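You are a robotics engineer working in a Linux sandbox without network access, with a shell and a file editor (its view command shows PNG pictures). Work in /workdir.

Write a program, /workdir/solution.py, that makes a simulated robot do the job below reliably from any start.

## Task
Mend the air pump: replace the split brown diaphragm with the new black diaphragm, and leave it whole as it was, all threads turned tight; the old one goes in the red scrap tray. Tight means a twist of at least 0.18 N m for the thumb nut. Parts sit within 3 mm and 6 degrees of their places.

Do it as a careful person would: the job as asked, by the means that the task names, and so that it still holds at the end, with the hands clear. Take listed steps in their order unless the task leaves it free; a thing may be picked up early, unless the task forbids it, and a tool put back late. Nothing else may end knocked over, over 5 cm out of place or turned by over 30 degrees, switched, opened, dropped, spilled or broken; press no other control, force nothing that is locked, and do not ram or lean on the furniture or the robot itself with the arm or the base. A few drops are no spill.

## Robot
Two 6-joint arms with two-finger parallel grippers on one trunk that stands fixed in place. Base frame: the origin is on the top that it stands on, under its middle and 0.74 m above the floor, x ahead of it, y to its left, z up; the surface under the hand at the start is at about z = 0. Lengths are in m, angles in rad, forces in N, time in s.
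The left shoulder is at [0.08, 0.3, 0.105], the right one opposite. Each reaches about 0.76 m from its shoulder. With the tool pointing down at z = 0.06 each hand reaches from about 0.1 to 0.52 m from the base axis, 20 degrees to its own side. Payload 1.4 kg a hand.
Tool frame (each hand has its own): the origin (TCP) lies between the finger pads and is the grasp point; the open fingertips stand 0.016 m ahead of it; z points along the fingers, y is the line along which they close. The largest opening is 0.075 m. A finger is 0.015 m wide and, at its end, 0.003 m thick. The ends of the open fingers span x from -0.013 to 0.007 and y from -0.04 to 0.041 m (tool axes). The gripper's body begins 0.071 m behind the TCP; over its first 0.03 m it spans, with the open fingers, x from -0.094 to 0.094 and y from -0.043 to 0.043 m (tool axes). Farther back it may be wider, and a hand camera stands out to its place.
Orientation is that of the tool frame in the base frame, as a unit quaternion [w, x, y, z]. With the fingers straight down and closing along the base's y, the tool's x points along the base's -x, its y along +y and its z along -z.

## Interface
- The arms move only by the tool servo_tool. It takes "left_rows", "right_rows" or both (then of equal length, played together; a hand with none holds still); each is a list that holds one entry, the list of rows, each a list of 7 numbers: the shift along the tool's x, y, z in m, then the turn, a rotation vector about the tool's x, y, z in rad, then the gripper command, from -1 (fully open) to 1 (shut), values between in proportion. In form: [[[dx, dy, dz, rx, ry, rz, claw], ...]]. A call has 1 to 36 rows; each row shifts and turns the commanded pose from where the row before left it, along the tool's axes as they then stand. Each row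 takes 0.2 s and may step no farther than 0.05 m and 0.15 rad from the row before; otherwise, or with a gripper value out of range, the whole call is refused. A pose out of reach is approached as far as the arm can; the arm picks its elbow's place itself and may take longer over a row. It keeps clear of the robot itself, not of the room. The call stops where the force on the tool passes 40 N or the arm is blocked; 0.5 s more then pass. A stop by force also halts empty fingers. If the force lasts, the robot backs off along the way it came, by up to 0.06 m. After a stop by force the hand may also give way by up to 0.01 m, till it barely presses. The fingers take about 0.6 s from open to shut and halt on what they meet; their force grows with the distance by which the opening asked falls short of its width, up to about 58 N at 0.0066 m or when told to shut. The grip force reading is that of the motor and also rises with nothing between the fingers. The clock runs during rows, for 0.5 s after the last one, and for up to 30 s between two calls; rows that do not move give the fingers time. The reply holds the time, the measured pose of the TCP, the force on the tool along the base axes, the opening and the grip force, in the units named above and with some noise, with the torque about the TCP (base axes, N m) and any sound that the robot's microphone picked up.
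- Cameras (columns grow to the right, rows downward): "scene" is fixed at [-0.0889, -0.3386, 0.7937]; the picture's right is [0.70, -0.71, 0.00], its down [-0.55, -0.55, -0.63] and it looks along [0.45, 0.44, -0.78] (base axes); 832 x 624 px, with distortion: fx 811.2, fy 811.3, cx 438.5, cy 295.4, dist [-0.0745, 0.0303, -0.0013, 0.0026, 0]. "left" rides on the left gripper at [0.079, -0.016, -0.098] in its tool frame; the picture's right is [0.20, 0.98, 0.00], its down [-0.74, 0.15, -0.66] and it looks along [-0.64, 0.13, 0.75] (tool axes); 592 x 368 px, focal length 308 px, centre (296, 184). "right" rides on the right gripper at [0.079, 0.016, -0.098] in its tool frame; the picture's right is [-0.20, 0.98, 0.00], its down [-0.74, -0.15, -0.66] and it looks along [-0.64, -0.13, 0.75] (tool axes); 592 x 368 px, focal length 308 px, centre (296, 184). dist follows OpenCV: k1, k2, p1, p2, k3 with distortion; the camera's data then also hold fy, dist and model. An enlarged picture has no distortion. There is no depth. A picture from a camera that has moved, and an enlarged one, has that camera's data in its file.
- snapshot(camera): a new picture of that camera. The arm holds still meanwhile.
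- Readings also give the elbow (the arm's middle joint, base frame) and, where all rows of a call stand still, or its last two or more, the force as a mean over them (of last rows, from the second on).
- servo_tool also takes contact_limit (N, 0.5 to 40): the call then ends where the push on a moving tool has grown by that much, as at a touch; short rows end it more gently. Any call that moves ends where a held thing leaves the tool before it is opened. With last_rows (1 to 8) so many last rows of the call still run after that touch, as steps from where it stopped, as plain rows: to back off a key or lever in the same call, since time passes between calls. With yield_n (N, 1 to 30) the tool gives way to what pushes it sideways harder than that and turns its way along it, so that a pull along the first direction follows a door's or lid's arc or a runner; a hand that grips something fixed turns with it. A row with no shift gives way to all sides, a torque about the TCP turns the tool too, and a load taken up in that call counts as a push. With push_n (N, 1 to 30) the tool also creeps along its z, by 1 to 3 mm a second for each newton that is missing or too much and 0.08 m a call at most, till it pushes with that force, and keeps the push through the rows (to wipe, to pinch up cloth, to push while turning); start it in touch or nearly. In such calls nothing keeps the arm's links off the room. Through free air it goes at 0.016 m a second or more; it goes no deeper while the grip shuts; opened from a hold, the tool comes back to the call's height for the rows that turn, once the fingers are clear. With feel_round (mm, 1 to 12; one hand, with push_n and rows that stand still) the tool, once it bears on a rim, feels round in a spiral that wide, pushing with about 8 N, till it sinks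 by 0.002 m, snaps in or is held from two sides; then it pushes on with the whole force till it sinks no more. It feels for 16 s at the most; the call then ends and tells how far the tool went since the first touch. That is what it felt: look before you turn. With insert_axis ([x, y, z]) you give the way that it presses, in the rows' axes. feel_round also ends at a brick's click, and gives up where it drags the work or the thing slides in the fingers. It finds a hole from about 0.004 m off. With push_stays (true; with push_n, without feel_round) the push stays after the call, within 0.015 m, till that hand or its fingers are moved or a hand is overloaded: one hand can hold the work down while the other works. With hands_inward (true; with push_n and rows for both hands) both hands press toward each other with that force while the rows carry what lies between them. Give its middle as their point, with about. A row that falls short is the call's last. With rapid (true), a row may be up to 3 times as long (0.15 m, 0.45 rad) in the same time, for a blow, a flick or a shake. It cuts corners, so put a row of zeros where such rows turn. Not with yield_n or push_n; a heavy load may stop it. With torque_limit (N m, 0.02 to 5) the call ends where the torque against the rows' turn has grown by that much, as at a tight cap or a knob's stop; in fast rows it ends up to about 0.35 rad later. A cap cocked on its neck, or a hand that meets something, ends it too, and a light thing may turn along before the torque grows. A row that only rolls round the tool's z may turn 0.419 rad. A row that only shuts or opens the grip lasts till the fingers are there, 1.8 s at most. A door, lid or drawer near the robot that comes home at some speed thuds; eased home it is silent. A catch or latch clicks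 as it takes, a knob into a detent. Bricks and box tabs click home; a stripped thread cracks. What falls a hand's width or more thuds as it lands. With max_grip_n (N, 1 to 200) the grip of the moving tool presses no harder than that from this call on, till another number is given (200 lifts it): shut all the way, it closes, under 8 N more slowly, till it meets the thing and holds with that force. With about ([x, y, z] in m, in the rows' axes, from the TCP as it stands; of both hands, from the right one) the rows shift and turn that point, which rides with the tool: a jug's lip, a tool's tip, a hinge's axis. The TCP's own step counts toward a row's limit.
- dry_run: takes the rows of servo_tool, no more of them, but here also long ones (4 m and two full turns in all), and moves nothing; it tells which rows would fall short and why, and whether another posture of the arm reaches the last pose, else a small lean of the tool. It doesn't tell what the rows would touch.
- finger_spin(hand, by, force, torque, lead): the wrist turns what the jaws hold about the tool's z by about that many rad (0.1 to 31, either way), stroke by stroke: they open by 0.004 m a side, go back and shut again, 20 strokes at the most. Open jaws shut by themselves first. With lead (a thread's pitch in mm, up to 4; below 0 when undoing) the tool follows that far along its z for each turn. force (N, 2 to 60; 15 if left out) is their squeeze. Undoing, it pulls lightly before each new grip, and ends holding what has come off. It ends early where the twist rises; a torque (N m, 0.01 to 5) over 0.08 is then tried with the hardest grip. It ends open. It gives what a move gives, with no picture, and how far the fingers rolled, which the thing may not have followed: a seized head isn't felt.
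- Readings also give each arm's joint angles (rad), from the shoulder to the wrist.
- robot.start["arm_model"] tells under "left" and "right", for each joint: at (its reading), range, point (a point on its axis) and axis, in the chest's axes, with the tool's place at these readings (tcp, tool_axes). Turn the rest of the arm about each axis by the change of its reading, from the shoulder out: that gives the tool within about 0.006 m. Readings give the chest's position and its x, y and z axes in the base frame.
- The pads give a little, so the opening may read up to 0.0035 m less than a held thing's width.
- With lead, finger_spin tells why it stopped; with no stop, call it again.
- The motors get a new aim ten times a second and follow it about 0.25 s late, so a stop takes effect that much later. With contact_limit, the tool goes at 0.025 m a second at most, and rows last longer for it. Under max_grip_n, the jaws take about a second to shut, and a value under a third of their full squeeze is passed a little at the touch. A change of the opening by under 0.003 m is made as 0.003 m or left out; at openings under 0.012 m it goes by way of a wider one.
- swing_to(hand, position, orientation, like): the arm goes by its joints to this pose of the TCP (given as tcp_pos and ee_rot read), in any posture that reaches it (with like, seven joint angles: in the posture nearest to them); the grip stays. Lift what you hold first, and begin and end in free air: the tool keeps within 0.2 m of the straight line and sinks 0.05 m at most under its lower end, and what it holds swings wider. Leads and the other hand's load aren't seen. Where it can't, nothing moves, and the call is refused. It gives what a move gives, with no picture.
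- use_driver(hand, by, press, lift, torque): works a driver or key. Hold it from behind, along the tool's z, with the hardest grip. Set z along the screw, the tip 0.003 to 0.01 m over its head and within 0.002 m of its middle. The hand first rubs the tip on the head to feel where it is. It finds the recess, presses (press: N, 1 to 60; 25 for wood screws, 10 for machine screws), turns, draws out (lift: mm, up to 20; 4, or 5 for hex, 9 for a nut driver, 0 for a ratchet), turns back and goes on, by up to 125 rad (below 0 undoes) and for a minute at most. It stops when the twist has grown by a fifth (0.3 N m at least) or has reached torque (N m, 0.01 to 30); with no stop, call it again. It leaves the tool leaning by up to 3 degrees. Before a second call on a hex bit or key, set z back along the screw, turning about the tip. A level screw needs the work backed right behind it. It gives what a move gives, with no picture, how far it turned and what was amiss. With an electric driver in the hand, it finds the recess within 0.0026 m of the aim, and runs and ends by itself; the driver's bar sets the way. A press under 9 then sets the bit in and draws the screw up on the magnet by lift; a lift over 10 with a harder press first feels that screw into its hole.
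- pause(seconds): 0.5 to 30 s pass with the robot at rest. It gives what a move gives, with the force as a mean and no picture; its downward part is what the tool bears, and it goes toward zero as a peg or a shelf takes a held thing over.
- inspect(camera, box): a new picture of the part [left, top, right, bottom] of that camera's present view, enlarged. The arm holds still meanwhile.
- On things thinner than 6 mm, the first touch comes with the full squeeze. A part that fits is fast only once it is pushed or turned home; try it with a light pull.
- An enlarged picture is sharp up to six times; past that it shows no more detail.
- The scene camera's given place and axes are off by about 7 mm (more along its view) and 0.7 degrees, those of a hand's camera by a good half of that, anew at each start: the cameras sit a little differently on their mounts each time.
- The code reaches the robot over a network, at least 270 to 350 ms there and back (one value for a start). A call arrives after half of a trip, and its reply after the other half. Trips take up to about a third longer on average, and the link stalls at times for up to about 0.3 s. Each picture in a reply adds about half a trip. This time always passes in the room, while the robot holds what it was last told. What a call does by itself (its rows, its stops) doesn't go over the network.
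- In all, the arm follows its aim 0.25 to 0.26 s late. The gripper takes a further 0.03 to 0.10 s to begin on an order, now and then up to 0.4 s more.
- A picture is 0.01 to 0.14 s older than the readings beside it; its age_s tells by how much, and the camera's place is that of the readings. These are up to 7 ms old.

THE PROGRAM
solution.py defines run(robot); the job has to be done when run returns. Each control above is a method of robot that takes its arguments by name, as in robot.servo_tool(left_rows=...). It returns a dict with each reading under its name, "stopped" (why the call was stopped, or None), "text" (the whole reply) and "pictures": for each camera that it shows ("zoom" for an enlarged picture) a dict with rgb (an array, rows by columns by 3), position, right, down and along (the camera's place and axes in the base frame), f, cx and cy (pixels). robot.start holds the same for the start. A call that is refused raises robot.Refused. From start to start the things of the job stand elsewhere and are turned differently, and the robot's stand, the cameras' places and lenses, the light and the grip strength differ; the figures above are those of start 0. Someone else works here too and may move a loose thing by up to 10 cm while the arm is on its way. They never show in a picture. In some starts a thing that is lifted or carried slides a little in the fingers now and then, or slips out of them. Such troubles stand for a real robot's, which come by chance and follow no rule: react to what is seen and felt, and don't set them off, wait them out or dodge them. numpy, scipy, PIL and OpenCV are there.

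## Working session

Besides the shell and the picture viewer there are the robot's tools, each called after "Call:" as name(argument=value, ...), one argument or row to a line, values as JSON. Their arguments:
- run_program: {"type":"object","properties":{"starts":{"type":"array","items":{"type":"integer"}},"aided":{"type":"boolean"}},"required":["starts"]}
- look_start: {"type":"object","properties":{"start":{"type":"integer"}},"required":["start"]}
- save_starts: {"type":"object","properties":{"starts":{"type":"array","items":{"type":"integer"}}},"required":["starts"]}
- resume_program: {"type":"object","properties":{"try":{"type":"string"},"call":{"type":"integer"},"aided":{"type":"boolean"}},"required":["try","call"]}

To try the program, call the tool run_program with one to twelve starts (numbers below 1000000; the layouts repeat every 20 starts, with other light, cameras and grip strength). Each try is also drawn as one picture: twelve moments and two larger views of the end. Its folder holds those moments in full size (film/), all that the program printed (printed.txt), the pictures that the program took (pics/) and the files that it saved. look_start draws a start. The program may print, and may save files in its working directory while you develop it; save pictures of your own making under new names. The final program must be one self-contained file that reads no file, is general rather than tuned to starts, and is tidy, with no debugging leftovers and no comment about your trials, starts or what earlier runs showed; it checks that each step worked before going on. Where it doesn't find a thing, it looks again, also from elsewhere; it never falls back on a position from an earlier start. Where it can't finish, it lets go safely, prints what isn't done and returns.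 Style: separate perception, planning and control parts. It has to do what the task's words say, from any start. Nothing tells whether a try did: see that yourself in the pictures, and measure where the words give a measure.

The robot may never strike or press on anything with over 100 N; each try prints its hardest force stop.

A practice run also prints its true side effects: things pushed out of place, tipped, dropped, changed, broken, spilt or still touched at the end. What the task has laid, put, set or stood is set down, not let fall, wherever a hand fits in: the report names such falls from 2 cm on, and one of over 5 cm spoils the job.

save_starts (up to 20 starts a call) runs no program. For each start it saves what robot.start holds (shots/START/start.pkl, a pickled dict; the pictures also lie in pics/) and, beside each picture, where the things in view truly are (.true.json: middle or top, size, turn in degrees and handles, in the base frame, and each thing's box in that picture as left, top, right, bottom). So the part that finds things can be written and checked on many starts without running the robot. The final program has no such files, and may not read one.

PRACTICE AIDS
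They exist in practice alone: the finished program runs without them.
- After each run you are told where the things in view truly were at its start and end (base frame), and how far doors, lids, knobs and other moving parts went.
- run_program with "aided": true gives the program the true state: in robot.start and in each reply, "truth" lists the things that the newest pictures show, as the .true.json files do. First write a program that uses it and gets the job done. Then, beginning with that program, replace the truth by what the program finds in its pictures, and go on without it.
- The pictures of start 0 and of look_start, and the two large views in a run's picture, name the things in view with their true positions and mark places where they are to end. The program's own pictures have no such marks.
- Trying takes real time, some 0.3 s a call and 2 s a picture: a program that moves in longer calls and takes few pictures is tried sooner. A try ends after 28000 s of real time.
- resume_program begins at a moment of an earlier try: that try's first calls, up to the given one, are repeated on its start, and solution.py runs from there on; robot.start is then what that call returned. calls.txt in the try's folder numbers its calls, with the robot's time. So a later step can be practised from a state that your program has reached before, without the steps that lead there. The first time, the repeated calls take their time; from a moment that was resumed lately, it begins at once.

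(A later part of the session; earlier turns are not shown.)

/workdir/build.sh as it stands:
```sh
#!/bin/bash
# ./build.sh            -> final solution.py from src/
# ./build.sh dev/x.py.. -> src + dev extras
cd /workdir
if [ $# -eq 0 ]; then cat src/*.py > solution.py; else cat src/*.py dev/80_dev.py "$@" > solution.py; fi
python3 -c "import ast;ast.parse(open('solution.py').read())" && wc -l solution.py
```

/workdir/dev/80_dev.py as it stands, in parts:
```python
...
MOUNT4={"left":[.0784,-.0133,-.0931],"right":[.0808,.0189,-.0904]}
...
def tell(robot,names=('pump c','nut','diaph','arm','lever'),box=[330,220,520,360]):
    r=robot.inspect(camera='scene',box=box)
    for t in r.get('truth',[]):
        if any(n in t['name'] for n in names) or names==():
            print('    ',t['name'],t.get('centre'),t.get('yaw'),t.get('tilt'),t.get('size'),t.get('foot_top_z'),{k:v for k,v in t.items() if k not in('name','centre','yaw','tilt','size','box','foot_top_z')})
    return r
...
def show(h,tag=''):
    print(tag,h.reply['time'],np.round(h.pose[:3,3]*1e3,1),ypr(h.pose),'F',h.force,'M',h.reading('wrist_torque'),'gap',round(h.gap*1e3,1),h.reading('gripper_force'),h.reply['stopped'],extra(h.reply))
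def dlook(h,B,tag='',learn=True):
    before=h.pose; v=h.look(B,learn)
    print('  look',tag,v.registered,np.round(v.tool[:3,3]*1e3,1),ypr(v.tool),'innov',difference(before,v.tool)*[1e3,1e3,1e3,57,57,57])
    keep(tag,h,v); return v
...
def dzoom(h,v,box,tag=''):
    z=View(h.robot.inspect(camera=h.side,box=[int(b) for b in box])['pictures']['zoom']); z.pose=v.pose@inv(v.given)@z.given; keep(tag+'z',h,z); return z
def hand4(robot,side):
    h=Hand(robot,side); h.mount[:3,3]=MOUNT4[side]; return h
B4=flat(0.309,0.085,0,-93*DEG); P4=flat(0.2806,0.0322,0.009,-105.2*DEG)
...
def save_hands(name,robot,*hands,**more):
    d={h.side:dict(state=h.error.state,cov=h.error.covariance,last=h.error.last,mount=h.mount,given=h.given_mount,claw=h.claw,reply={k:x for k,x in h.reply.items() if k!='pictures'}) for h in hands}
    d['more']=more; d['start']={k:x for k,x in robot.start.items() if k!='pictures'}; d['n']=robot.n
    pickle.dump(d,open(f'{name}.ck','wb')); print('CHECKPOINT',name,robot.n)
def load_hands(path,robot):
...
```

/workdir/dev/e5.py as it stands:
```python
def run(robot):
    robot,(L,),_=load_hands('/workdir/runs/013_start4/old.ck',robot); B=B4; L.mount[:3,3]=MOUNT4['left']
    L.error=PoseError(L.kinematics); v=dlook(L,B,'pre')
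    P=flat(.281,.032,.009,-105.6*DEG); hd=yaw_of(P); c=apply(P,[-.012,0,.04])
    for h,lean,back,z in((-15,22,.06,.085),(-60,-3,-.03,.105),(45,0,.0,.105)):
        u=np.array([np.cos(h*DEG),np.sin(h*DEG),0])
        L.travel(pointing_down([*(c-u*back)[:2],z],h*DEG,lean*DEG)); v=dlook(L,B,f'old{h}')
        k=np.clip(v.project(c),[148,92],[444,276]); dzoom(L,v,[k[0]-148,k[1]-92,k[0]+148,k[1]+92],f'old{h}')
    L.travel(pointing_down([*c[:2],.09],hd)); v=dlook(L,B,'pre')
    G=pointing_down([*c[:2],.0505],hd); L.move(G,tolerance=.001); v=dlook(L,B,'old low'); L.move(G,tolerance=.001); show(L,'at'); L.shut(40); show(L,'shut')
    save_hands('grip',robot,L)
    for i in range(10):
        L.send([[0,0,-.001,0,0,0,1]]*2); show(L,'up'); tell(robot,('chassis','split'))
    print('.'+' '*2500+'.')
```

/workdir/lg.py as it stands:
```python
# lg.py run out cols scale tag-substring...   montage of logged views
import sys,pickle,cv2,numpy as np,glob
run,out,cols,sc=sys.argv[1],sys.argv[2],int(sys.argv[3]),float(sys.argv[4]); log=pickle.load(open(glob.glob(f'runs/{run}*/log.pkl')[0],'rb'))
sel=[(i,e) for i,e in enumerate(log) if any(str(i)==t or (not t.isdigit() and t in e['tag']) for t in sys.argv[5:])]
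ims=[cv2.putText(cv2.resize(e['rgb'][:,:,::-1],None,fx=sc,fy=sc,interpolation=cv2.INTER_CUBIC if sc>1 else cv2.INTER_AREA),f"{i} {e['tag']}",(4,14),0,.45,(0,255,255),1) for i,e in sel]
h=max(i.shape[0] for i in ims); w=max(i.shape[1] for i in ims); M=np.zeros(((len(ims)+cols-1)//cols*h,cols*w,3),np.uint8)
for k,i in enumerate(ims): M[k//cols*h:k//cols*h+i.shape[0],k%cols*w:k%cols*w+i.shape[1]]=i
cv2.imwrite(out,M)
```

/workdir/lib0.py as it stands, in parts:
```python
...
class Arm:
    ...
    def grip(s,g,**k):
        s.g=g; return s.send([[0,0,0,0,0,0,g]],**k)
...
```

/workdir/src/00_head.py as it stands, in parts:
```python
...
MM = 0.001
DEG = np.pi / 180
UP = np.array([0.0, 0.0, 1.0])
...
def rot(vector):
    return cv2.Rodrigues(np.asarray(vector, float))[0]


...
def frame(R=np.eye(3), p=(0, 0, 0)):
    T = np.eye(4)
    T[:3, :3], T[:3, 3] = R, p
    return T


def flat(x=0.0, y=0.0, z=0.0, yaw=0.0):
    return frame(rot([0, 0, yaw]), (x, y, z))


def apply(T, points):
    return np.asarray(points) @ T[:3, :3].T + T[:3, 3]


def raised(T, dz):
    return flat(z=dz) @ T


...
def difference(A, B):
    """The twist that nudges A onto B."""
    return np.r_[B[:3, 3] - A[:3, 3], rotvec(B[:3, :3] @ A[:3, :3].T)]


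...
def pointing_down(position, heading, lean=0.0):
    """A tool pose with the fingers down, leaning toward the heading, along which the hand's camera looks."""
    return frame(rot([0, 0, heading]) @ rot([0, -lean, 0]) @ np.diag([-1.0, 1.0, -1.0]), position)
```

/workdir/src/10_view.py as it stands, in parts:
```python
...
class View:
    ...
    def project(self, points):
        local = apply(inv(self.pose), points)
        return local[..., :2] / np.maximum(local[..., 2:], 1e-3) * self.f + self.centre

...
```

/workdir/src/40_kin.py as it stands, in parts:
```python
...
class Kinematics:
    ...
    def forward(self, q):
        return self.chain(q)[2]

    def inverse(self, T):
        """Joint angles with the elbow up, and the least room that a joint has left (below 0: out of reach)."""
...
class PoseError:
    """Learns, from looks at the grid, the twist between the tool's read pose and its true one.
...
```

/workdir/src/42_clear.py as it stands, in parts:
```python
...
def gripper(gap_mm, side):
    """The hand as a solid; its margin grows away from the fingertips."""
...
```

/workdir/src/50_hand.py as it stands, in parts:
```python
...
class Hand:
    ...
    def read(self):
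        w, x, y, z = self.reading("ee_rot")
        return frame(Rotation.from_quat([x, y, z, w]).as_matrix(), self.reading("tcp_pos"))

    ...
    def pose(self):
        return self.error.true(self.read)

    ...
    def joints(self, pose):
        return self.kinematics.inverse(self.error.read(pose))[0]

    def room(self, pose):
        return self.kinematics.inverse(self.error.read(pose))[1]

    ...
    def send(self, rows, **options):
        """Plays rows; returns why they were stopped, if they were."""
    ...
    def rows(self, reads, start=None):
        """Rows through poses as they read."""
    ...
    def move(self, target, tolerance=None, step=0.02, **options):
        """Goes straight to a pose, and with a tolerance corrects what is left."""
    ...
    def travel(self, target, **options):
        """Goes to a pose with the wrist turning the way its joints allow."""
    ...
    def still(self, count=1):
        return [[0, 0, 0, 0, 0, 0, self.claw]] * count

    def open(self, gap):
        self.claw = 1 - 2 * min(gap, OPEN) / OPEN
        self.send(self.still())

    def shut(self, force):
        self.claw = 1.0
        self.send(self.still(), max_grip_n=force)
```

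```bash
cd /workdir; cat > dev/e7.py <<'EOF'
def azimuth(h,p): return np.arctan2(*(p-h.kinematics.base)[1::-1])
def holdpose(h,P,x,y,a,lean,roll):
    p=apply(P,np.array([x,y,22])*MM)
    R=pointing_down([0,0,0],azimuth(h,p)+a*DEG,lean*DEG)[:3,:3]@rot([0,0,roll*DEG])
    tips=np.array([(x_,y_,16) for x_ in(-4.5,5.5) for y_ in(-3,3)])*MM@R.T
    return frame(R,p-np.r_[tips.mean(0)[:2],tips[:,2].min()])
def jmove(h,T,**o):
    k=h.kinematics; q0=k.inverse(h.read)[0]; q1=h.joints(T); n=int(np.abs(q1-q0).max()/.08)+2
    reads=[k.forward(q0+(q1-q0)*u) for u in np.arange(1,n+1)/n]
    print('  jmove zmin',min(apply(r,gripper(0,h.side).points)[:,2].min() for r in reads))
    return h.send(h.rows(reads),**o)
def run(robot):
    robot,(L,),_=load_hands('/workdir/runs/013_start4/old.ck',robot); B=B4; L.mount[:3,3]=MOUNT4['left']
    L.error=PoseError(L.kinematics); v=dlook(L,B,'pre')
    P=flat(.281,.032,.009,-105.6*DEG); c=apply(P,[-.012,0,.042])
    G=pointing_down(c,azimuth(L,c)-50*DEG)
    L.travel(raised(G,.08)@flat(x=.06)); v=dlook(L,B,'pre')
    R=hand4(robot,'right'); R.travel(pointing_down([.30,-.13,.125],45*DEG)); dlook(R,B,'r0')
    R.claw=1.; H=holdpose(R,P,-34,-18,-60,55,-70); print('hold',H[:3,3],R.joints(H),R.room(H))
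    jmove(R,raised(H,.07)); show(R,'above'); dlook(R,B,'r1'); tell(robot,('chassis',),box=[250,150,650,450])
    R.move(raised(H,.015)); dlook(R,B,'r2'); R.move(raised(H,.006),tolerance=.001); dlook(R,B,'r3'); show(R,'near')
    L.travel(raised(G,.06)); show(L,'above');v=dlook(L,B,'pre'); L.move(G,tolerance=.001); v=dlook(L,B,'old low'); L.move(G,tolerance=.001); show(L,'at'); tell(robot,('chassis',),box=[250,150,650,450])
    save_hands('both',robot,L,R)
    down=R.pose[:3,:3].T@-UP
    R.send(R.still(15),push_n=25,insert_axis=list(down),push_stays=True); show(R,'press'); dlook(R,B,'r4',learn=False); tell(robot,('chassis','split'))
    v=dlook(L,B,'old low'); L.shut(40); show(L,'shut'); 
    save_hands('grip',robot,L,R)
    for i in range(14):
        L.send([[0,0,-.001,0,0,0,1]]*3); show(L,'up'); R.reply=L.reply; print('   R',R.force,np.round(R.pose[:3,3]*1e3,1)); tell(robot,('chassis','split'))
    print('.'+' '*2500+'.')
EOF
./build.sh dev/e7.py
```

```text
836 solution.py
```

Call:
resume_program(
  try="013_start4",
  call=261,
  aided=true,
)

```text
start 4: the program ran to its end; ended at 562 s after 61 calls; force stops 0; side effects: none; picture: runs/016_start4/film.png
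truly, at the start (base frame, m): air pump chassis middle [0.281, 0.032, 0.043], turned -105.0 degrees; air pump cover middle [0.281, 0.032, 0.049], turned -105.0 degrees; new black diaphragm middle [0.191, 0.235, 0.022], turned -74.0 degrees; thumb nut middle [0.298, 0.095, 0.075], turned -105.0 degrees; thumb nut middle [0.264, -0.032, 0.075], turned -105.0 degrees; scrap top [0.238, -0.127, 0.013], turned -93.0 degrees; grey project board middle [0.309, 0.085, 0.005], turned -93.0 degrees; red scrap tray middle [0.238, -0.127, 0.02], turned -93.0 degrees; air pump leaflet middle [0.583, 0.093, 0.133], turned -90.0 degrees; orange towel middle [0.389, 0.569, 0.022], its own corners [[0.479, 0.58, 0.003], [0.396, 0.669, 0.003], [0.305, 0.68, 0.022], [0.308, 0.441, 0.005]], 30% lying open; cream laundry basket middle [0.54, -0.635, 0.045], turned 90.0 degrees; teal t-shirt middle [0.544, -0.658, 0.046], its own corners (two of the hem, then the upper outer ends) [[0.662, -0.655, 0.007], [0.533, -0.676, 0.005], [0.63, -0.528, 0.006], [0.622, -0.722, 0.005]], the middle of its top edge [0.428, -0.627, 0.007], 13% lying open
truly, at the end (base frame, m): air pump chassis middle [0.281, 0.032, 0.043], turned -106.0 degrees; magnet arm middle [0.269, 0.197, 0.014], turned -90.0 degrees; air pump cover middle [0.401, 0.17, 0.027], turned -90.0 degrees; new black diaphragm middle [0.191, 0.235, 0.022], turned -74.0 degrees; thumb nut middle [0.332, 0.279, 0.017], turned 116.0 degrees; split brown diaphragm middle [0.284, 0.044, 0.044], turned -106.0 degrees; scrap top [0.238, -0.127, 0.013], turned -93.0 degrees; red scrap tray middle [0.238, -0.127, 0.02], turned -93.0 degrees; grey project board middle [0.309, 0.085, 0.005], turned -93.0 degrees; air pump leaflet middle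 [0.583, 0.093, 0.133], turned -90.0 degrees
                                                                                                                                                                                                                                                                                                                                                                                                                                                                                                                                                                                                                                                                                                                                                                                                                                                                                                                                                                                                                                                                                                                                                                                                                                                                                                                                                                                                                                                                                                                                                                                                                                                                                                                                                                                                                                                                                                                                                                                                                                                                                                                                                                                                                                                                                                                                                                                                                                                   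                                                                                                                                               .
```

```bash
cd /workdir; cut -c1-260 runs/016_start4/printed.txt | grep -v '^\.' | head -90
```

```text
  look pre True [284.4  43.1 104.7] [-106.    -0.2    0.7] innov [ -0.75 -13.12   2.29  -3.45  -2.01  -0.01]
  look pre True [295.4 102.6 130.9] [-98.2   0.1   0.3] innov [ 1.3   0.62  0.87 -0.03 -0.35  0.17]
  look r0 True [ 308.7 -130.1  126.4] [47.9  0.7 -1.1] innov [ 9.34 -0.13  2.31 -1.25 -0.58  3.11]
hold [0.26 0.07 0.04] [1.4  0.61 1.59 0.7  2.5  0.12] 0.5115071844482665
  jmove zmin 0.09300401393874261
above 506.6 [ 313.2 -120.4  124.1] [50.1  0.3 -5. ] F [-1.  -0.7 -0.6] M [ 0.    0.   -0.04] gap 0.0 43.1 None ['right hand out of reach, approached as far as the arm can: row 2 (row 2: the arm would meet the other arm; short by 0.014 m and 0.087 rad)']
  look r1 True [ 312.3 -120.   124.1] [50.1  0.4 -5.1] innov [-0.89  0.37  0.02 -0.15 -0.02  0.05]
     air pump chassis [0.281, 0.032, 0.043] -106.0 0 [0.156, 0.056, 0.067] [0.009, 0.076] {}
  look r2 True [ 312.3 -119.9  124.1] [50.1  0.3 -5.1] innov [-0.85  0.59 -0.3   0.01 -0.13  0.04]
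  look r3 True [ 312.3 -119.9  124.1] [50.1  0.3 -5.1] innov [-0.84  0.54 -0.26 -0.04 -0.01  0.05]
near 514.2 [ 313.2 -120.4  124.4] [50.1  0.3 -5.1] F [-1.2 -0.6 -0.6] M [ 0.02 -0.01  0.01] gap 0.0 43.0 None ['right hand out of reach, approached as far as the arm can: row 1 (row 1: the arm would meet the other arm; short by 0.031 m and 0.14 rad)']
above 515.9 [293.9 102.2 130.9] [-98.2   0.1   0. ] F [ 1.2 -0.3  0.8] M [-0.04 -0.04  0.03] gap 44.0 0.0 None ['left hand out of reach, approached as far as the arm can: row 1 (row 1: the arm would meet the other arm; short by 0.031 m and 0.0 rad)']
  look pre True [294.9 103.1 130.5] [-98.1   0.1   0.2] innov [ 1.09  0.94 -0.41  0.06 -0.18  0.07]
  look old low True [294.9 103.2 130.5] [-98.2   0.1   0.2] innov [ 0.87  0.55 -0.29  0.08 -0.16 -0.  ]
at 525.9 [294.2 102.6 130.7] [-98.1   0.    0. ] F [ 0.4 -0.1  1.2] M [0.   0.02 0.03] gap 44.0 0.0 None ['left hand out of reach, approached as far as the arm can: row 1 (row 1: the arm would meet the other arm; short by 0.033 m and 0.0 rad)']
     air pump chassis [0.281, 0.032, 0.043] -106.0 0 [0.156, 0.056, 0.067] [0.009, 0.076] {}
CHECKPOINT both 289
press 530.5 [ 314.4 -117.4   45.9] [50.1  0.2 -5.1] F [-0.3 -0.7  1. ] M [ 0.01  0.06 -0.01] gap 0.0 43.4 None []
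  look r4 True [ 316.  -116.4   44. ] [50.2  0.1 -5.2] innov [ 1.52  1.01 -1.89  0.02 -0.18  0.08]
     air pump chassis [0.281, 0.032, 0.043] -106.0 0 [0.156, 0.056, 0.067] [0.009, 0.076] {}
     split brown diaphragm [0.284, 0.044, 0.044] -106.0 0 [0.028, 0.028, 0.026] [0.031, 0.057] {}
  look old low True [294.2 104.5 130.6] [-98.1   0.3  -0.1] innov [ 0.02  1.89 -0.07  0.29  0.05  0.05]
shut 534.6 [292.6 103.9 130.5] [-98.4   0.2  -0.5] F [-2.   0.9  0.5] M [ 0.03 -0.03 -0.03] gap 0.0 32.5 None []
CHECKPOINT grip 294
up 536.1 [293.2 103.8 133.6] [-98.3   0.1  -0.4] F [-0.7  0.5 -0.8] M [0.02 0.01 0.03] gap 0.0 32.9 None []
   R [1.2 0.1 0.9] [ 315.1 -116.2   30.7]
     air pump chassis [0.281, 0.032, 0.043] -106.0 0 [0.156, 0.056, 0.067] [0.009, 0.076] {}
     split brown diaphragm [0.284, 0.044, 0.044] -106.0 0 [0.028, 0.028, 0.026] [0.031, 0.057] {}
up 538.1 [293.9 103.3 137.7] [-98.3   0.   -0.4] F [-1.5  2.3 -1.6] M [-0.01  0.    0.01] gap 0.0 32.7 None []
   R [0.5 0.1 0.5] [ 315.1 -116.2   30.7]
     air pump chassis [0.281, 0.032, 0.043] -106.0 0 [0.156, 0.056, 0.067] [0.009, 0.076] {}
     split brown diaphragm [0.284, 0.044, 0.044] -106.0 0 [0.028, 0.028, 0.026] [0.031, 0.057] {}
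up 540.2 [293.7 103.3 140.5] [-98.3   0.   -0.4] F [-1.6  0.7 -0.1] M [ 0.   -0.03  0.01] gap 0.0 32.5 None []
   R [ 0.  -0.2  0.4] [ 315.  -116.2   30.6]
     air pump chassis [0.281, 0.032, 0.043] -106.0 0 [0.156, 0.056, 0.067] [0.009, 0.076] {}
     split brown diaphragm [0.284, 0.044, 0.044] -106.0 0 [0.028, 0.028, 0.026] [0.031, 0.057] {}
up 542.4 [294.2 103.1 143.3] [-98.3   0.   -0.2] F [-3.2  2.8 -2.2] M [-0.05  0.01  0.  ] gap 0.0 32.7 None []
   R [ 0.  -0.7  0.2] [ 315.  -116.2   30.6]
     air pump chassis [0.281, 0.032, 0.043] -106.0 0 [0.156, 0.056, 0.067] [0.009, 0.076] {}
     split brown diaphragm [0.284, 0.044, 0.044] -106.0 0 [0.028, 0.028, 0.026] [0.031, 0.057] {}
up 544.4 [293.6 103.2 146.5] [-98.3   0.   -0.2] F [-1.7  2.3 -1.5] M [-0.01 -0.07 -0.02] gap 0.0 32.8 None []
   R [ 0.4 -0.8  0.2] [ 315.  -116.2   30.5]
     air pump chassis [0.281, 0.032, 0.043] -106.0 0 [0.156, 0.056, 0.067] [0.009, 0.076] {}
     split brown diaphragm [0.284, 0.044, 0.044] -106.0 0 [0.028, 0.028, 0.026] [0.031, 0.057] {}
up 546.4 [293.8 103.  148.8] [-98.3   0.   -0.2] F [-1.5  0.1 -0.8] M [-0.03  0.01 -0.07] gap 0.0 32.2 None []
   R [-0.3 -0.9  0.3] [ 314.9 -116.3   30.5]
     air pump chassis [0.281, 0.032, 0.043] -106.0 0 [0.156, 0.056, 0.067] [0.009, 0.076] {}
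     split brown diaphragm [0.284, 0.044, 0.044] -106.0 0 [0.028, 0.028, 0.026] [0.031, 0.057] {}
up 548.3 [293.5 103.2 152.9] [-98.4   0.   -0.2] F [-1.5  1.3 -0.5] M [-0.02 -0.01 -0.03] gap 0.0 32.3 None []
   R [-0.1 -0.3  0.3] [ 314.9 -116.3   30.5]
     air pump chassis [0.281, 0.032, 0.043] -106.0 0 [0.156, 0.056, 0.067] [0.009, 0.076] {}
     split brown diaphragm [0.284, 0.044, 0.044] -106.0 0 [0.028, 0.028, 0.026] [0.031, 0.057] {}
up 550.2 [293.6 103.1 155.4] [-98.4   0.   -0.2] F [-1.   1.2 -1.6] M [-0.03  0.01 -0.01] gap 0.0 32.4 None []
   R [-1.  -0.2  0.1] [ 314.9 -116.3   30.4]
     air pump chassis [0.281, 0.032, 0.043] -106.0 0 [0.156, 0.056, 0.067] [0.009, 0.076] {}
     split brown diaphragm [0.284, 0.044, 0.044] -106.0 0 [0.028, 0.028, 0.026] [0.031, 0.057] {}
up 552.2 [293.6 102.5 158.9] [-98.3  -0.   -0.1] F [-1.  2. -1.] M [ 0.02 -0.01 -0.04] gap 0.0 32.8 None []
   R [ 0.  -0.8  0. ] [ 314.9 -116.3   30.4]
     air pump chassis [0.281, 0.032, 0.043] -106.0 0 [0.156, 0.056, 0.067] [0.009, 0.076] {}
     split brown diaphragm [0.284, 0.044, 0.044] -106.0 0 [0.028, 0.028, 0.026] [0.031, 0.057] {}
up 554.2 [293.3 102.9 160.1] [-98.3  -0.   -0.1] F [-0.7  1.6  0.1] M [-0.04 -0.04  0.01] gap 0.0 32.0 None []
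   R [ 0.7 -0.5  0.4] [ 314.8 -116.3   30.3]
     air pump chassis [0.281, 0.032, 0.043] -106.0 0 [0.156, 0.056, 0.067] [0.009, 0.076] {}
     split brown diaphragm [0.284, 0.044, 0.044] -106.0 0 [0.028, 0.028, 0.026] [0.031, 0.057] {}
up 556.2 [293.7 102.4 160.3] [-98.4  -0.    0.2] F [ 2.1 -1.8  1.3] M [-0.03  0.03 -0.04] gap 0.0 32.6 None []
   R [-0.8  0.9  0.5] [ 314.8 -116.3   30.3]
     air pump chassis [0.281, 0.032, 0.043] -106.0 0 [0.156, 0.056, 0.067] [0.009, 0.076] {}
     split brown diaphragm [0.284, 0.044, 0.044] -106.0 0 [0.028, 0.028, 0.026] [0.031, 0.057] {}
up 558.1 [294.2 102.2 161.7] [-98.3  -0.3   0.4] F [ 3.5 -3.6  2.3] M [ 0.01  0.02 -0.03] gap 0.0 32.2 None []
   R [-0.3  0.1  1.3] [ 314.8 -116.3   30.4]
     air pump chassis [0.281, 0.032, 0.043] -106.0 0 [0.156, 0.056, 0.067] [0.009, 0.076] {}
     split brown diaphragm [0.284, 0.044, 0.044] -106.0 0 [0.028, 0.028, 0.026] [0.031, 0.057] {}
up 559.7 [294.1 102.5 161.6] [-98.3  -0.3   0.4] F [ 0.2 -0.8  0.8] M [-0.01  0.    0.  ] gap 0.0 32.3 None ['left hand out of reach, approached as far as the arm can: row 1 (row 1: joint 4 at its end (1 is at the shoulder); short by 0.003 m and 0.0 rad)']
   R [0.3 1.1 0.4] [ 314.8 -116.3   30.4]
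     air pump chassis [0.281, 0.032, 0.043] -106.0 0 [0.156, 0.056, 0.067] [0.009, 0.076] {}
     split brown diaphragm [0.284, 0.044, 0.044] -106.0 0 [0.028, 0.028, 0.026] [0.031, 0.057] {}
up 561.7 [293.3 103.1 161.7] [-98.3  -0.2   0.2] F [-0.2 -0.2  0.2] M [-0.01 -0.03 -0.02] gap 0.0 32.7 None []
   R [0.6 0.1 0.5] [ 314.8 -116.3   30.3]
     air pump chassis [0.281, 0.032, 0.043] -106.0 0 [0.156, 0.056, 0.067] [0.009, 0.076] {}
     split brown diaphragm [0.284, 0.044, 0.044] -106.0 0 [0.028, 0.028, 0.026] [0.031, 0.057] {}
```

View /workdir/runs/016_start4/film.png

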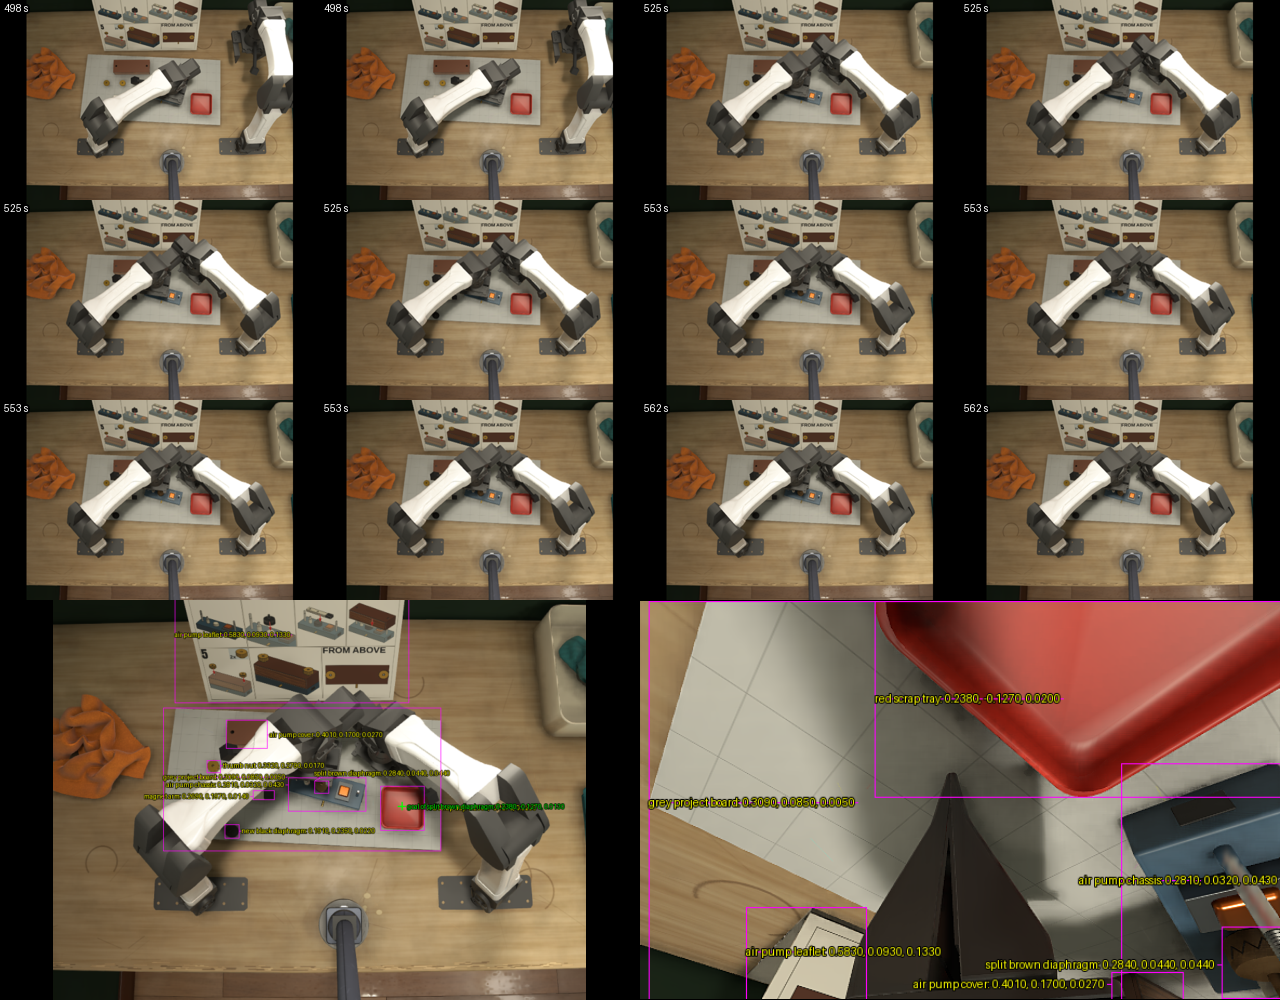

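```bash
cd /workdir; python3 - <<'EOF'
s=open('dev/e7.py').read()
s=s.replace("L.travel(raised(G,.08)@flat(x=.06)); v=dlook(L,B,'pre')","L.travel(pointing_down([.30,.27,.13],-30*DEG)); v=dlook(L,B,'pre')")
s=s.replace("L.travel(raised(G,.06)); show(L,'above');","save_hands('held',robot,L,R); L.travel(raised(G,.07)); show(L,'above');")
s=s.replace("for i in range(14):","for i in range(10):")
s=s.replace("    save_hands('both',robot,L,R)\n","    save_hands('both',robot,L,R)\n    if norm(difference(L.pose,G)[:3])>.004: return print('.'+' '*2500+'.')\n")
open('dev/e7.py','w').write(s)
EOF
./build.sh dev/e7.py
```

```text
837 solution.py
```

Call:
resume_program(
  try="013_start4",
  call=261,
  aided=true,
)

```text
start 4: the program ran to its end; ended at 559 s after 51 calls; force stops 0; side effects: ap base is still touched; ap old is still touched; picture: runs/017_start4/film.png
truly, at the start (base frame, m): air pump chassis middle [0.281, 0.032, 0.043], turned -105.0 degrees; air pump cover middle [0.281, 0.032, 0.049], turned -105.0 degrees; new black diaphragm middle [0.191, 0.235, 0.022], turned -74.0 degrees; thumb nut middle [0.298, 0.095, 0.075], turned -105.0 degrees; thumb nut middle [0.264, -0.032, 0.075], turned -105.0 degrees; scrap top [0.238, -0.127, 0.013], turned -93.0 degrees; grey project board middle [0.309, 0.085, 0.005], turned -93.0 degrees; red scrap tray middle [0.238, -0.127, 0.02], turned -93.0 degrees; air pump leaflet middle [0.583, 0.093, 0.133], turned -90.0 degrees; orange towel middle [0.389, 0.569, 0.022], its own corners [[0.479, 0.58, 0.003], [0.396, 0.669, 0.003], [0.305, 0.68, 0.022], [0.308, 0.441, 0.005]], 30% lying open; cream laundry basket middle [0.54, -0.635, 0.045], turned 90.0 degrees; teal t-shirt middle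 [0.544, -0.658, 0.046], its own corners (two of the hem, then the upper outer ends) [[0.662, -0.655, 0.007], [0.533, -0.676, 0.005], [0.63, -0.528, 0.006], [0.622, -0.722, 0.005]], the middle of its top edge [0.428, -0.627, 0.007], 13% lying open
truly, at the end (base frame, m): air pump chassis middle [0.282, 0.033, 0.043], turned -106.0 degrees; magnet arm middle [0.269, 0.197, 0.014], turned -90.0 degrees; air pump cover middle [0.401, 0.17, 0.027], turned -90.0 degrees; thumb nut middle [0.331, 0.209, 0.017], turned 88.0 degrees; thumb nut middle [0.332, 0.279, 0.017], turned 116.0 degrees; split brown diaphragm middle [0.286, 0.043, 0.07], turned -107.0 degrees; scrap top [0.238, -0.127, 0.013], turned -93.0 degrees; grey project board middle [0.31, 0.085, 0.005], turned -93.0 degrees; red scrap tray middle [0.238, -0.127, 0.02], turned -93.0 degrees; air pump leaflet middle [0.583, 0.093, 0.133], turned -90.0 degrees
                                                                                                                                                                                                                                                                                                                                                                                                                                                                                                                                                                                                                                                                                                                                                                                                                                                                                                                                                                                                                                                                                                                                                                                                                                                                                                                                                                                                                                                                                                                    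                                                                                                                                                                                                                                                                                                                                                                                                                                                                                                                                                                                                                                                                                                                                                                                                                                                                                                                                                                                                                                                                              .
```

```bash
cd /workdir; cut -c1-260 runs/017_start4/printed.txt | grep -v '^\.' | sed 's/\[0.156, 0.056, 0.067\]//; s/\[0.028, 0.028, 0.026\]//; s/{}//' | head -90; python3 lg.py 017 v/a.png 3 0.9 r1 r2 r3 r4 'old low'
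```

```text
  look pre True [284.4  43.1 104.7] [-106.    -0.2    0.7] innov [ -0.75 -13.12   2.29  -3.45  -2.01  -0.01]
  look pre True [299.4 273.1 132. ] [-29.7  -0.1   0.3] innov [ 0.54  2.6   2.79 -0.   -0.68  0.21]
  look r0 True [ 308.5 -129.6  126.8] [47.9  0.8 -1.1] innov [ 8.59  1.08  2.46 -1.4  -0.6   3.34]
hold [0.26 0.07 0.04] [1.4  0.6  1.59 0.7  2.49 0.12] 0.511997257556856
  jmove zmin 0.09298176013751636
above 510.1 [257.8  69.7 114.3] [ 78.7 -16.3 -53.6] F [-0.1  6.2  0.6] M [-0.03  0.06 -0.05] gap 0.0 43.1 None []
  look r1 True [262.5  71.7 110.4] [ 78.2 -14.5 -54.2] innov [ 4.68  2.03 -3.87 -1.93 -0.24 -0.68]
     air pump chassis [0.281, 0.032, 0.043] -106.0 0  [0.009, 0.076] 
  look r2 True [261.5  70.7  60.1] [ 78.2 -16.3 -53.5] innov [ 1.46 -0.15 -0.58 -0.09  0.11  0.05]
  look r3 True [259.1  70.9  48.7] [ 78.  -16.3 -53.4] innov [-0.38  0.37 -0.58 -0.02  0.02  0.07]
near 516.8 [259.7  70.5  49.2] [ 77.9 -16.4 -53.4] F [-0.6  1.7 -0.1] M [ 0.06 -0.02  0.01] gap 0.0 43.4 None []
CHECKPOINT held 276
above 520.4 [285.7  44.2 123.3] [-98.   -0.4   0.2] F [-4.2  4.6 -2.6] M [-0.01 -0.05  0.08] gap 44.0 0.1 None []
  look pre True [287.1  44.1 122.7] [-98.    0.1   0.4] innov [ 1.42 -0.08 -0.67  0.41 -0.25  0.03]
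  look old low True [284.3  44.8  49.6] [-98.8   0.4   0. ] innov [ 0.27  0.97 -0.47  0.18 -0.2  -0.04]
at 530.0 [284.   43.7  51.5] [-98.7   0.2  -0.2] F [-0.6  1.8  0.7] M [-0.02  0.01  0.  ] gap 44.0 0.1 None []
     air pump chassis [0.281, 0.032, 0.043] -106.0 0  [0.009, 0.076] 
CHECKPOINT both 287
press 534.5 [271.5  79.9  36. ] [ 81.  -17.9 -65.8] F [-4.1 -2.8 15.2] M [-0.18 -0.1  -0.02] gap 0.0 42.8 None []
  look r4 True [270.8  80.   39.7] [ 81.3 -17.5 -67. ] innov [-0.72  0.13  3.67 -0.6  -1.04 -0.  ]
     air pump chassis [0.281, 0.032, 0.043] -106.0 0  [0.009, 0.076] 
     split brown diaphragm [0.284, 0.044, 0.044] -106.0 0  [0.031, 0.057] 
  look old low True [284.5  44.   51.7] [-98.8   0.3   0. ] innov [ 0.53  0.35  0.18  0.09 -0.2  -0.03]
shut 538.1 [283.1  43.3  51.5] [-98.8  -0.1  -0.4] F [ 0.6 -1.3  1.8] M [0.   0.   0.03] gap 26.7 37.9 None []
CHECKPOINT grip 292
up 539.6 [283.   43.5  51.6] [-98.8   0.1  -0.4] F [-1.8  0.  -1.3] M [ 0.   -0.01  0.08] gap 26.7 37.7 None []
   R [-4.7 -3.2 18.5] [272.   80.2  34.4]
     air pump chassis [0.281, 0.033, 0.043] -106.0 0  [0.009, 0.076] 
     split brown diaphragm [0.284, 0.044, 0.044] -106.0 0  [0.031, 0.057] 
up 541.6 [282.6  43.5  51.9] [-98.8   0.1  -0.7] F [-1.   1.7 -4.3] M [-0.04 -0.1   0.02] gap 26.7 37.4 None []
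   R [-6.  -3.6 18.4] [272.   80.2  34.4]
     air pump chassis [0.281, 0.033, 0.043] -106.0 0  [0.009, 0.076] 
     split brown diaphragm [0.284, 0.044, 0.044] -106.0 0  [0.031, 0.057] 
up 543.7 [283.7  43.1  57.1] [-98.7   0.1  -0.6] F [ 2.3 -3.5 -0.5] M [-0.06 -0.01  0.04] gap 26.7 37.6 None ['heard: pop']
   R [-5.6 -2.  18.1] [272.1  80.2  34.4]
     air pump chassis [0.281, 0.033, 0.043] -106.0 0  [0.009, 0.076] 
     split brown diaphragm [0.285, 0.044, 0.049] -107.0 0  [0.036, 0.062] 
up 545.8 [283.3  43.3  59.2] [-98.8   0.3  -0.7] F [-0.5 -0.1 -0.8] M [ 0.03 -0.05  0.01] gap 26.7 37.2 None []
   R [-6.1 -3.1 17.8] [272.2  80.2  34.4]
     air pump chassis [0.281, 0.033, 0.043] -106.0 0  [0.009, 0.076] 
     split brown diaphragm [0.285, 0.044, 0.052] -107.0 0  [0.039, 0.065] 
up 547.7 [283.5  43.   62.2] [-98.8   0.3  -0.7] F [ 0.8 -0.5 -1.5] M [-0.01 -0.01 -0.01] gap 26.7 37.1 None []
   R [-4.6 -5.1 19. ] [272.1  80.3  34.4]
     air pump chassis [0.281, 0.033, 0.043] -106.0 0  [0.009, 0.076] 
     split brown diaphragm [0.285, 0.044, 0.055] -107.0 0  [0.041, 0.068] 
up 549.8 [283.8  43.1  65.6] [-98.8   0.3  -0.7] F [-2.2  2.6 -1.6] M [-0.04 -0.02  0.03] gap 26.7 38.0 None []
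   R [-5.7 -3.3 18.8] [272.2  80.3  34.4]
     air pump chassis [0.281, 0.033, 0.043] -106.0 0  [0.009, 0.076] 
     split brown diaphragm [0.285, 0.043, 0.058] -107.0 0  [0.045, 0.071] 
up 551.8 [283.9  42.8  68.6] [-98.9   0.3  -0.7] F [-0.1 -0.5 -1.2] M [-0.03  0.    0.02] gap 26.7 37.5 None []
   R [-6.1 -3.5 18.6] [272.3  80.4  34.4]
     air pump chassis [0.281, 0.033, 0.043] -106.0 0  [0.009, 0.076] 
     split brown diaphragm [0.285, 0.043, 0.061] -107.0 0  [0.048, 0.074] 
up 553.9 [284.1  42.5  71.5] [-98.8   0.2  -0.6] F [-0.9 -0.2 -0.7] M [ 0.02 -0.02  0.04] gap 26.7 37.9 None []
   R [-5.3 -3.5 19. ] [272.3  80.4  34.4]
     air pump chassis [0.282, 0.033, 0.043] -106.0 0  [0.009, 0.076] 
     split brown diaphragm [0.286, 0.043, 0.064] -107.0 0  [0.051, 0.077] 
up 556.0 [283.5  42.9  74.2] [-98.9   0.3  -0.7] F [-0.6  0.3  0.6] M [-0.01  0.   -0.02] gap 26.7 37.6 None []
   R [-4.9 -3.8 18.4] [272.4  80.4  34.4]
     air pump chassis [0.282, 0.033, 0.043] -106.0 0  [0.009, 0.076] 
     split brown diaphragm [0.285, 0.043, 0.066] -107.0 0  [0.053, 0.08] 
up 558.0 [284.   42.2  77.4] [-98.9   0.1  -0.7] F [ 0.8 -0.5 -0.2] M [ 0.   -0.02 -0.03] gap 26.7 37.2 None []
   R [-4.2 -2.4 18.1] [272.5  80.5  34.2]
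     air pump chassis [0.282, 0.033, 0.043] -106.0 0  [0.009, 0.076] 
     split brown diaphragm [0.285, 0.043, 0.07] -107.0 0  [0.057, 0.083] 
```

View /workdir/runs/017_start4/film.png

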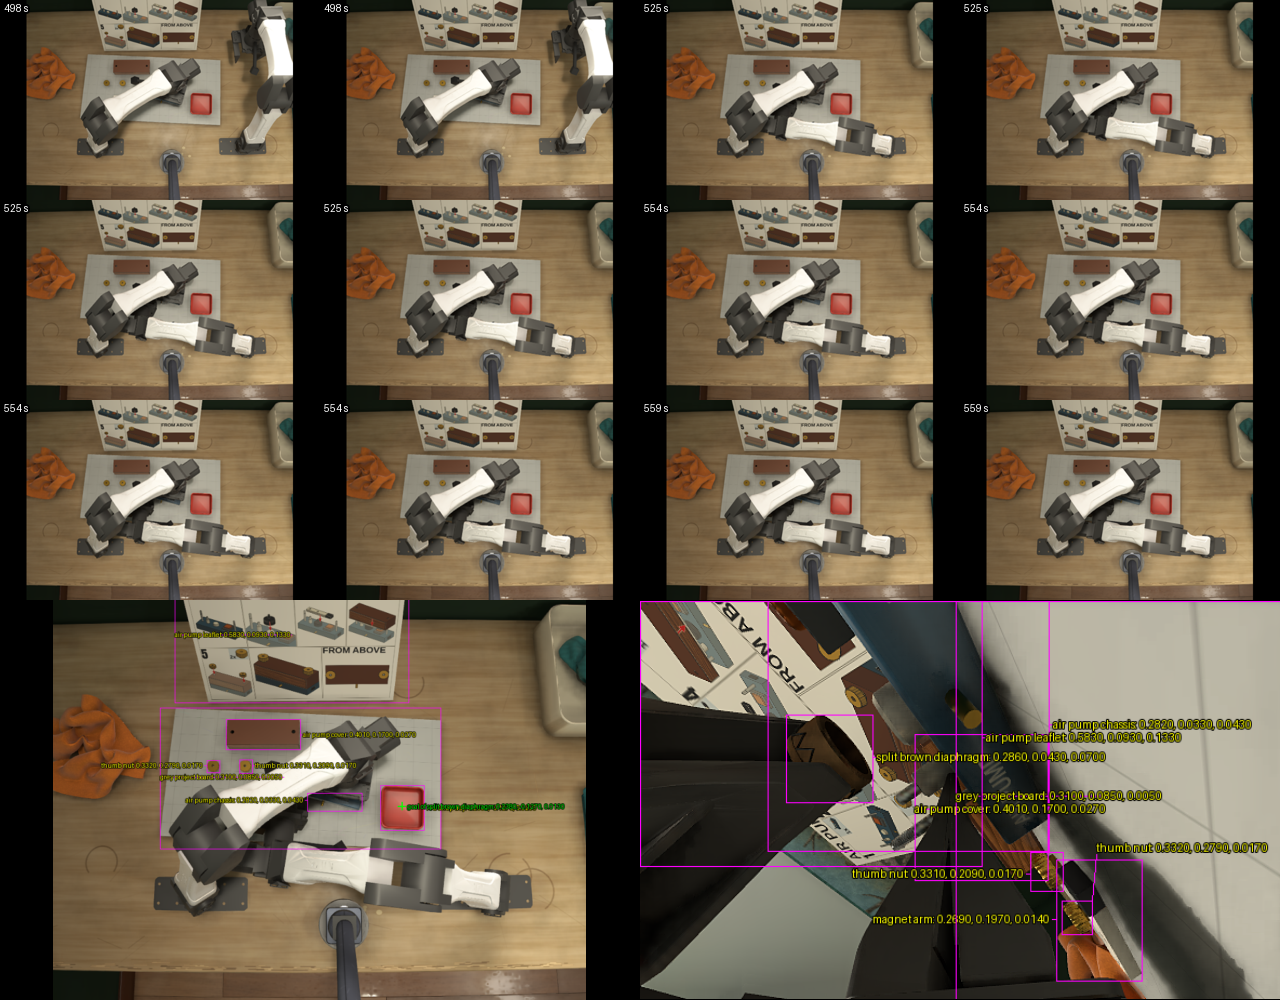

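View /workdir/v/a.png

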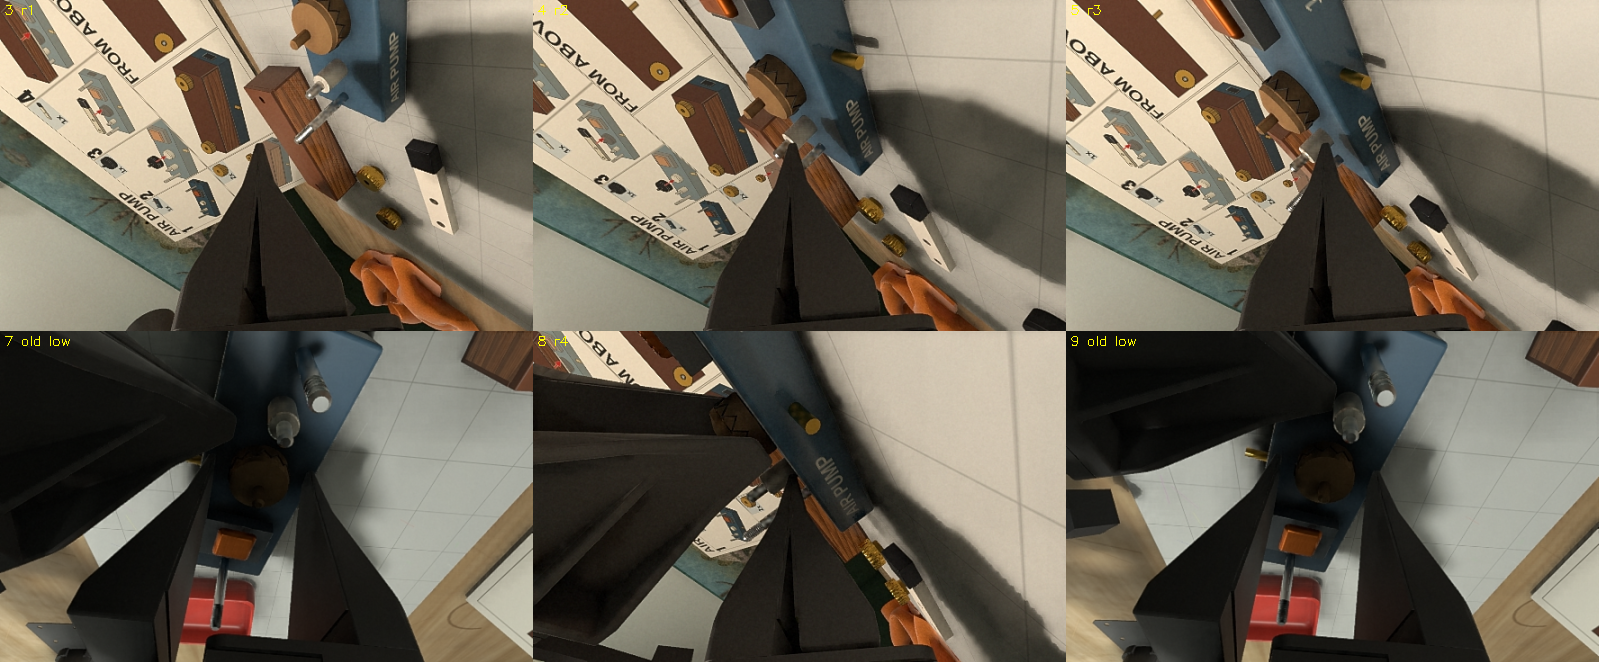

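```bash
cd /workdir
cat >> dev/80_dev.py <<'EOF'
def azimuth(h,p): return np.arctan2(*(np.asarray(p)-h.kinematics.base)[1::-1])
def jmove(h,T,**o):
    k=h.kinematics; q0=k.inverse(h.read)[0]; q1=h.joints(T); n=int(np.abs(q1-q0).max()/.08)+2
    return h.send(h.rows([k.forward(q0+(q1-q0)*u) for u in np.arange(1,n+1)/n]),**o)
def zoomat(h,v,p,tag,w=148):
    k=np.clip(v.project(p),[w,w*.62],[592-w,368-w*.62]); return dzoom(h,v,[k[0]-w,k[1]-w*.62,k[0]+w,k[1]+w*.62],tag)
def pad(): print('.'+' '*2500+'.')
EOF
cat > dev/e8.py <<'EOF'
def run(robot):
    robot,(L,R),_=load_hands('/workdir/runs/017_start4/grip.ck',robot); B=B4
    P=flat(.281,.0325,.009,-105.6*DEG); c=apply(P,[-.012,0,.03])
    for i in range(12):
        L.send([[0,0,-.001,0,0,0,1]]); show(L,'up')
        if 'pop' in L.reply['text']: break
    L.move(raised(L.pose,.07),step=.005); v=dlook(L,B,'old held'); zoomat(L,v,v.tool[:3,3],'old held')
    L.travel(pointing_down([.30,.25,.13],-30*DEG)); R.reply=L.reply
    R.move(raised(R.pose,.08),step=.005); show(R,'off'); jmove(R,pointing_down([.30,-.33,.13],0)); show(R,'away')
    t=np.array([.238,-.127,.013]); a=azimuth(L,t)
    G=pointing_down(t+[0,0,.115],a,20*DEG); print('room',L.room(G),L.room(raised(G,-.09))); L.travel(G); v=dlook(L,B,'tray')
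    L.move(raised(G,-.085),tolerance=.001); v=dlook(L,B,'tray low'); L.move(raised(G,-.1),contact_limit=3,step=.002); show(L,'down'); L.open(.05); L.move(G); v=dlook(L,B,'dropped'); tell(robot,('split',),box=[400,300,700,600])
    L.open(.075)
    for h,lean,back,z in((-15,25,.06,.085),(-105,-3,-.02,.105),(45,0,.0,.105)):
        u=np.array([np.cos(h*DEG),np.sin(h*DEG),0])
        L.travel(pointing_down([*(c-u*back)[:2],z],h*DEG,lean*DEG)); v=dlook(L,B,f'boss{h}'); zoomat(L,v,c,f'boss{h}',100)
    n=np.array([.191,.235,.009]); a=-75*DEG
    L.travel(pointing_down(n+[0,0,.10],a)); v=dlook(L,B,'new'); zoomat(L,v,n,'new',100); L.open(.044)
    G=pointing_down(n+[0,0,.0195],a); L.move(raised(G,.02)); v=dlook(L,B,'new mid'); L.move(G,tolerance=.001); v=dlook(L,B,'new low'); L.move(G,tolerance=.001); show(L,'at'); L.shut(30); show(L,'shut'); v=dlook(L,B,'new gripped',learn=False)
    L.move(raised(G,.09)); v=dlook(L,B,'new held'); zoomat(L,v,v.tool[:3,3],'new held',100); tell(robot,('new',),box=[200,150,520,400])
    G=pointing_down([*c[:2],.11],-98*DEG); L.travel(G); v=dlook(L,B,'over boss'); zoomat(L,v,c,'over boss')
    G=pointing_down([*c[:2],.075],-98*DEG); L.move(G,tolerance=.001); v=dlook(L,B,'near boss'); zoomat(L,v,c,'near boss',100)
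    save_hands('new',robot,L,R)
    pad()
EOF
./build.sh dev/e8.py
```

```text
837 solution.py
```

Call:
resume_program(
  try="017_start4",
  call=292,
  aided=true,
)

```text
start 4: the program ran to its end; ended at 644 s after 67 calls; force stops 2, the hardest at 84 N; side effects: ap base is still touched; ap old was dropped, not set down; picture: runs/018_start4/film.png
truly, at the start (base frame, m): air pump chassis middle [0.281, 0.032, 0.043], turned -105.0 degrees; air pump cover middle [0.281, 0.032, 0.049], turned -105.0 degrees; new black diaphragm middle [0.191, 0.235, 0.022], turned -74.0 degrees; thumb nut middle [0.298, 0.095, 0.075], turned -105.0 degrees; thumb nut middle [0.264, -0.032, 0.075], turned -105.0 degrees; scrap top [0.238, -0.127, 0.013], turned -93.0 degrees; grey project board middle [0.309, 0.085, 0.005], turned -93.0 degrees; red scrap tray middle [0.238, -0.127, 0.02], turned -93.0 degrees; air pump leaflet middle [0.583, 0.093, 0.133], turned -90.0 degrees; orange towel middle [0.389, 0.569, 0.022], its own corners [[0.479, 0.58, 0.003], [0.396, 0.669, 0.003], [0.305, 0.68, 0.022], [0.308, 0.441, 0.005]], 30% lying open; cream laundry basket middle [0.54, -0.635, 0.045], turned 90.0 degrees; teal t-shirt middle [0.544, -0.658, 0.046], its own corners (two of the hem, then the upper outer ends) [[0.662, -0.655, 0.007], [0.533, -0.676, 0.005], [0.63, -0.528, 0.006], [0.622, -0.722, 0.005]], the middle of its top edge [0.428, -0.627, 0.007], 13% lying open
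truly, at the end (base frame, m): air pump chassis middle [0.307, 0.012, 0.043], turned -121.0 degrees; magnet arm middle [0.269, 0.196, 0.014], turned -91.0 degrees; air pump cover middle [0.402, 0.169, 0.027], turned -90.0 degrees; new black diaphragm middle [0.194, 0.234, 0.022], turned -74.0 degrees; thumb nut middle [0.333, 0.208, 0.017], turned 88.0 degrees; thumb nut middle [0.334, 0.278, 0.017], turned 116.0 degrees; split brown diaphragm middle [0.328, 0.175, 0.019], turned -107.0 degrees; scrap top [0.239, -0.128, 0.013], turned -93.0 degrees; grey project board middle [0.312, 0.083, 0.005], turned -93.0 degrees; red scrap tray middle [0.239, -0.128, 0.02], turned -93.0 degrees; air pump leaflet middle [0.583, 0.093, 0.133], turned -90.0 degrees; orange towel middle [0.389, 0.569, 0.022], its own corners [[0.479, 0.58, 0.003], [0.396, 0.669, 0.003], [0.305, 0.68, 0.022], [0.308, 0.441, 0.005]], 30% lying open
                                                                                                                                                                                                                                                                                                                                                                                                                                                                                                                                                                                                                                                                                                                                                                                                                                                                                                                                                                                                                                                                                                                                                                                                                                                                                                                                                                                                                                                                                                                          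                                                                                                                                                                                                                                                                                                                                                                                                                                                                                                                                                                                                                                                                                                                                                                                                                                                                                                                                                                                                                                                                        .
```

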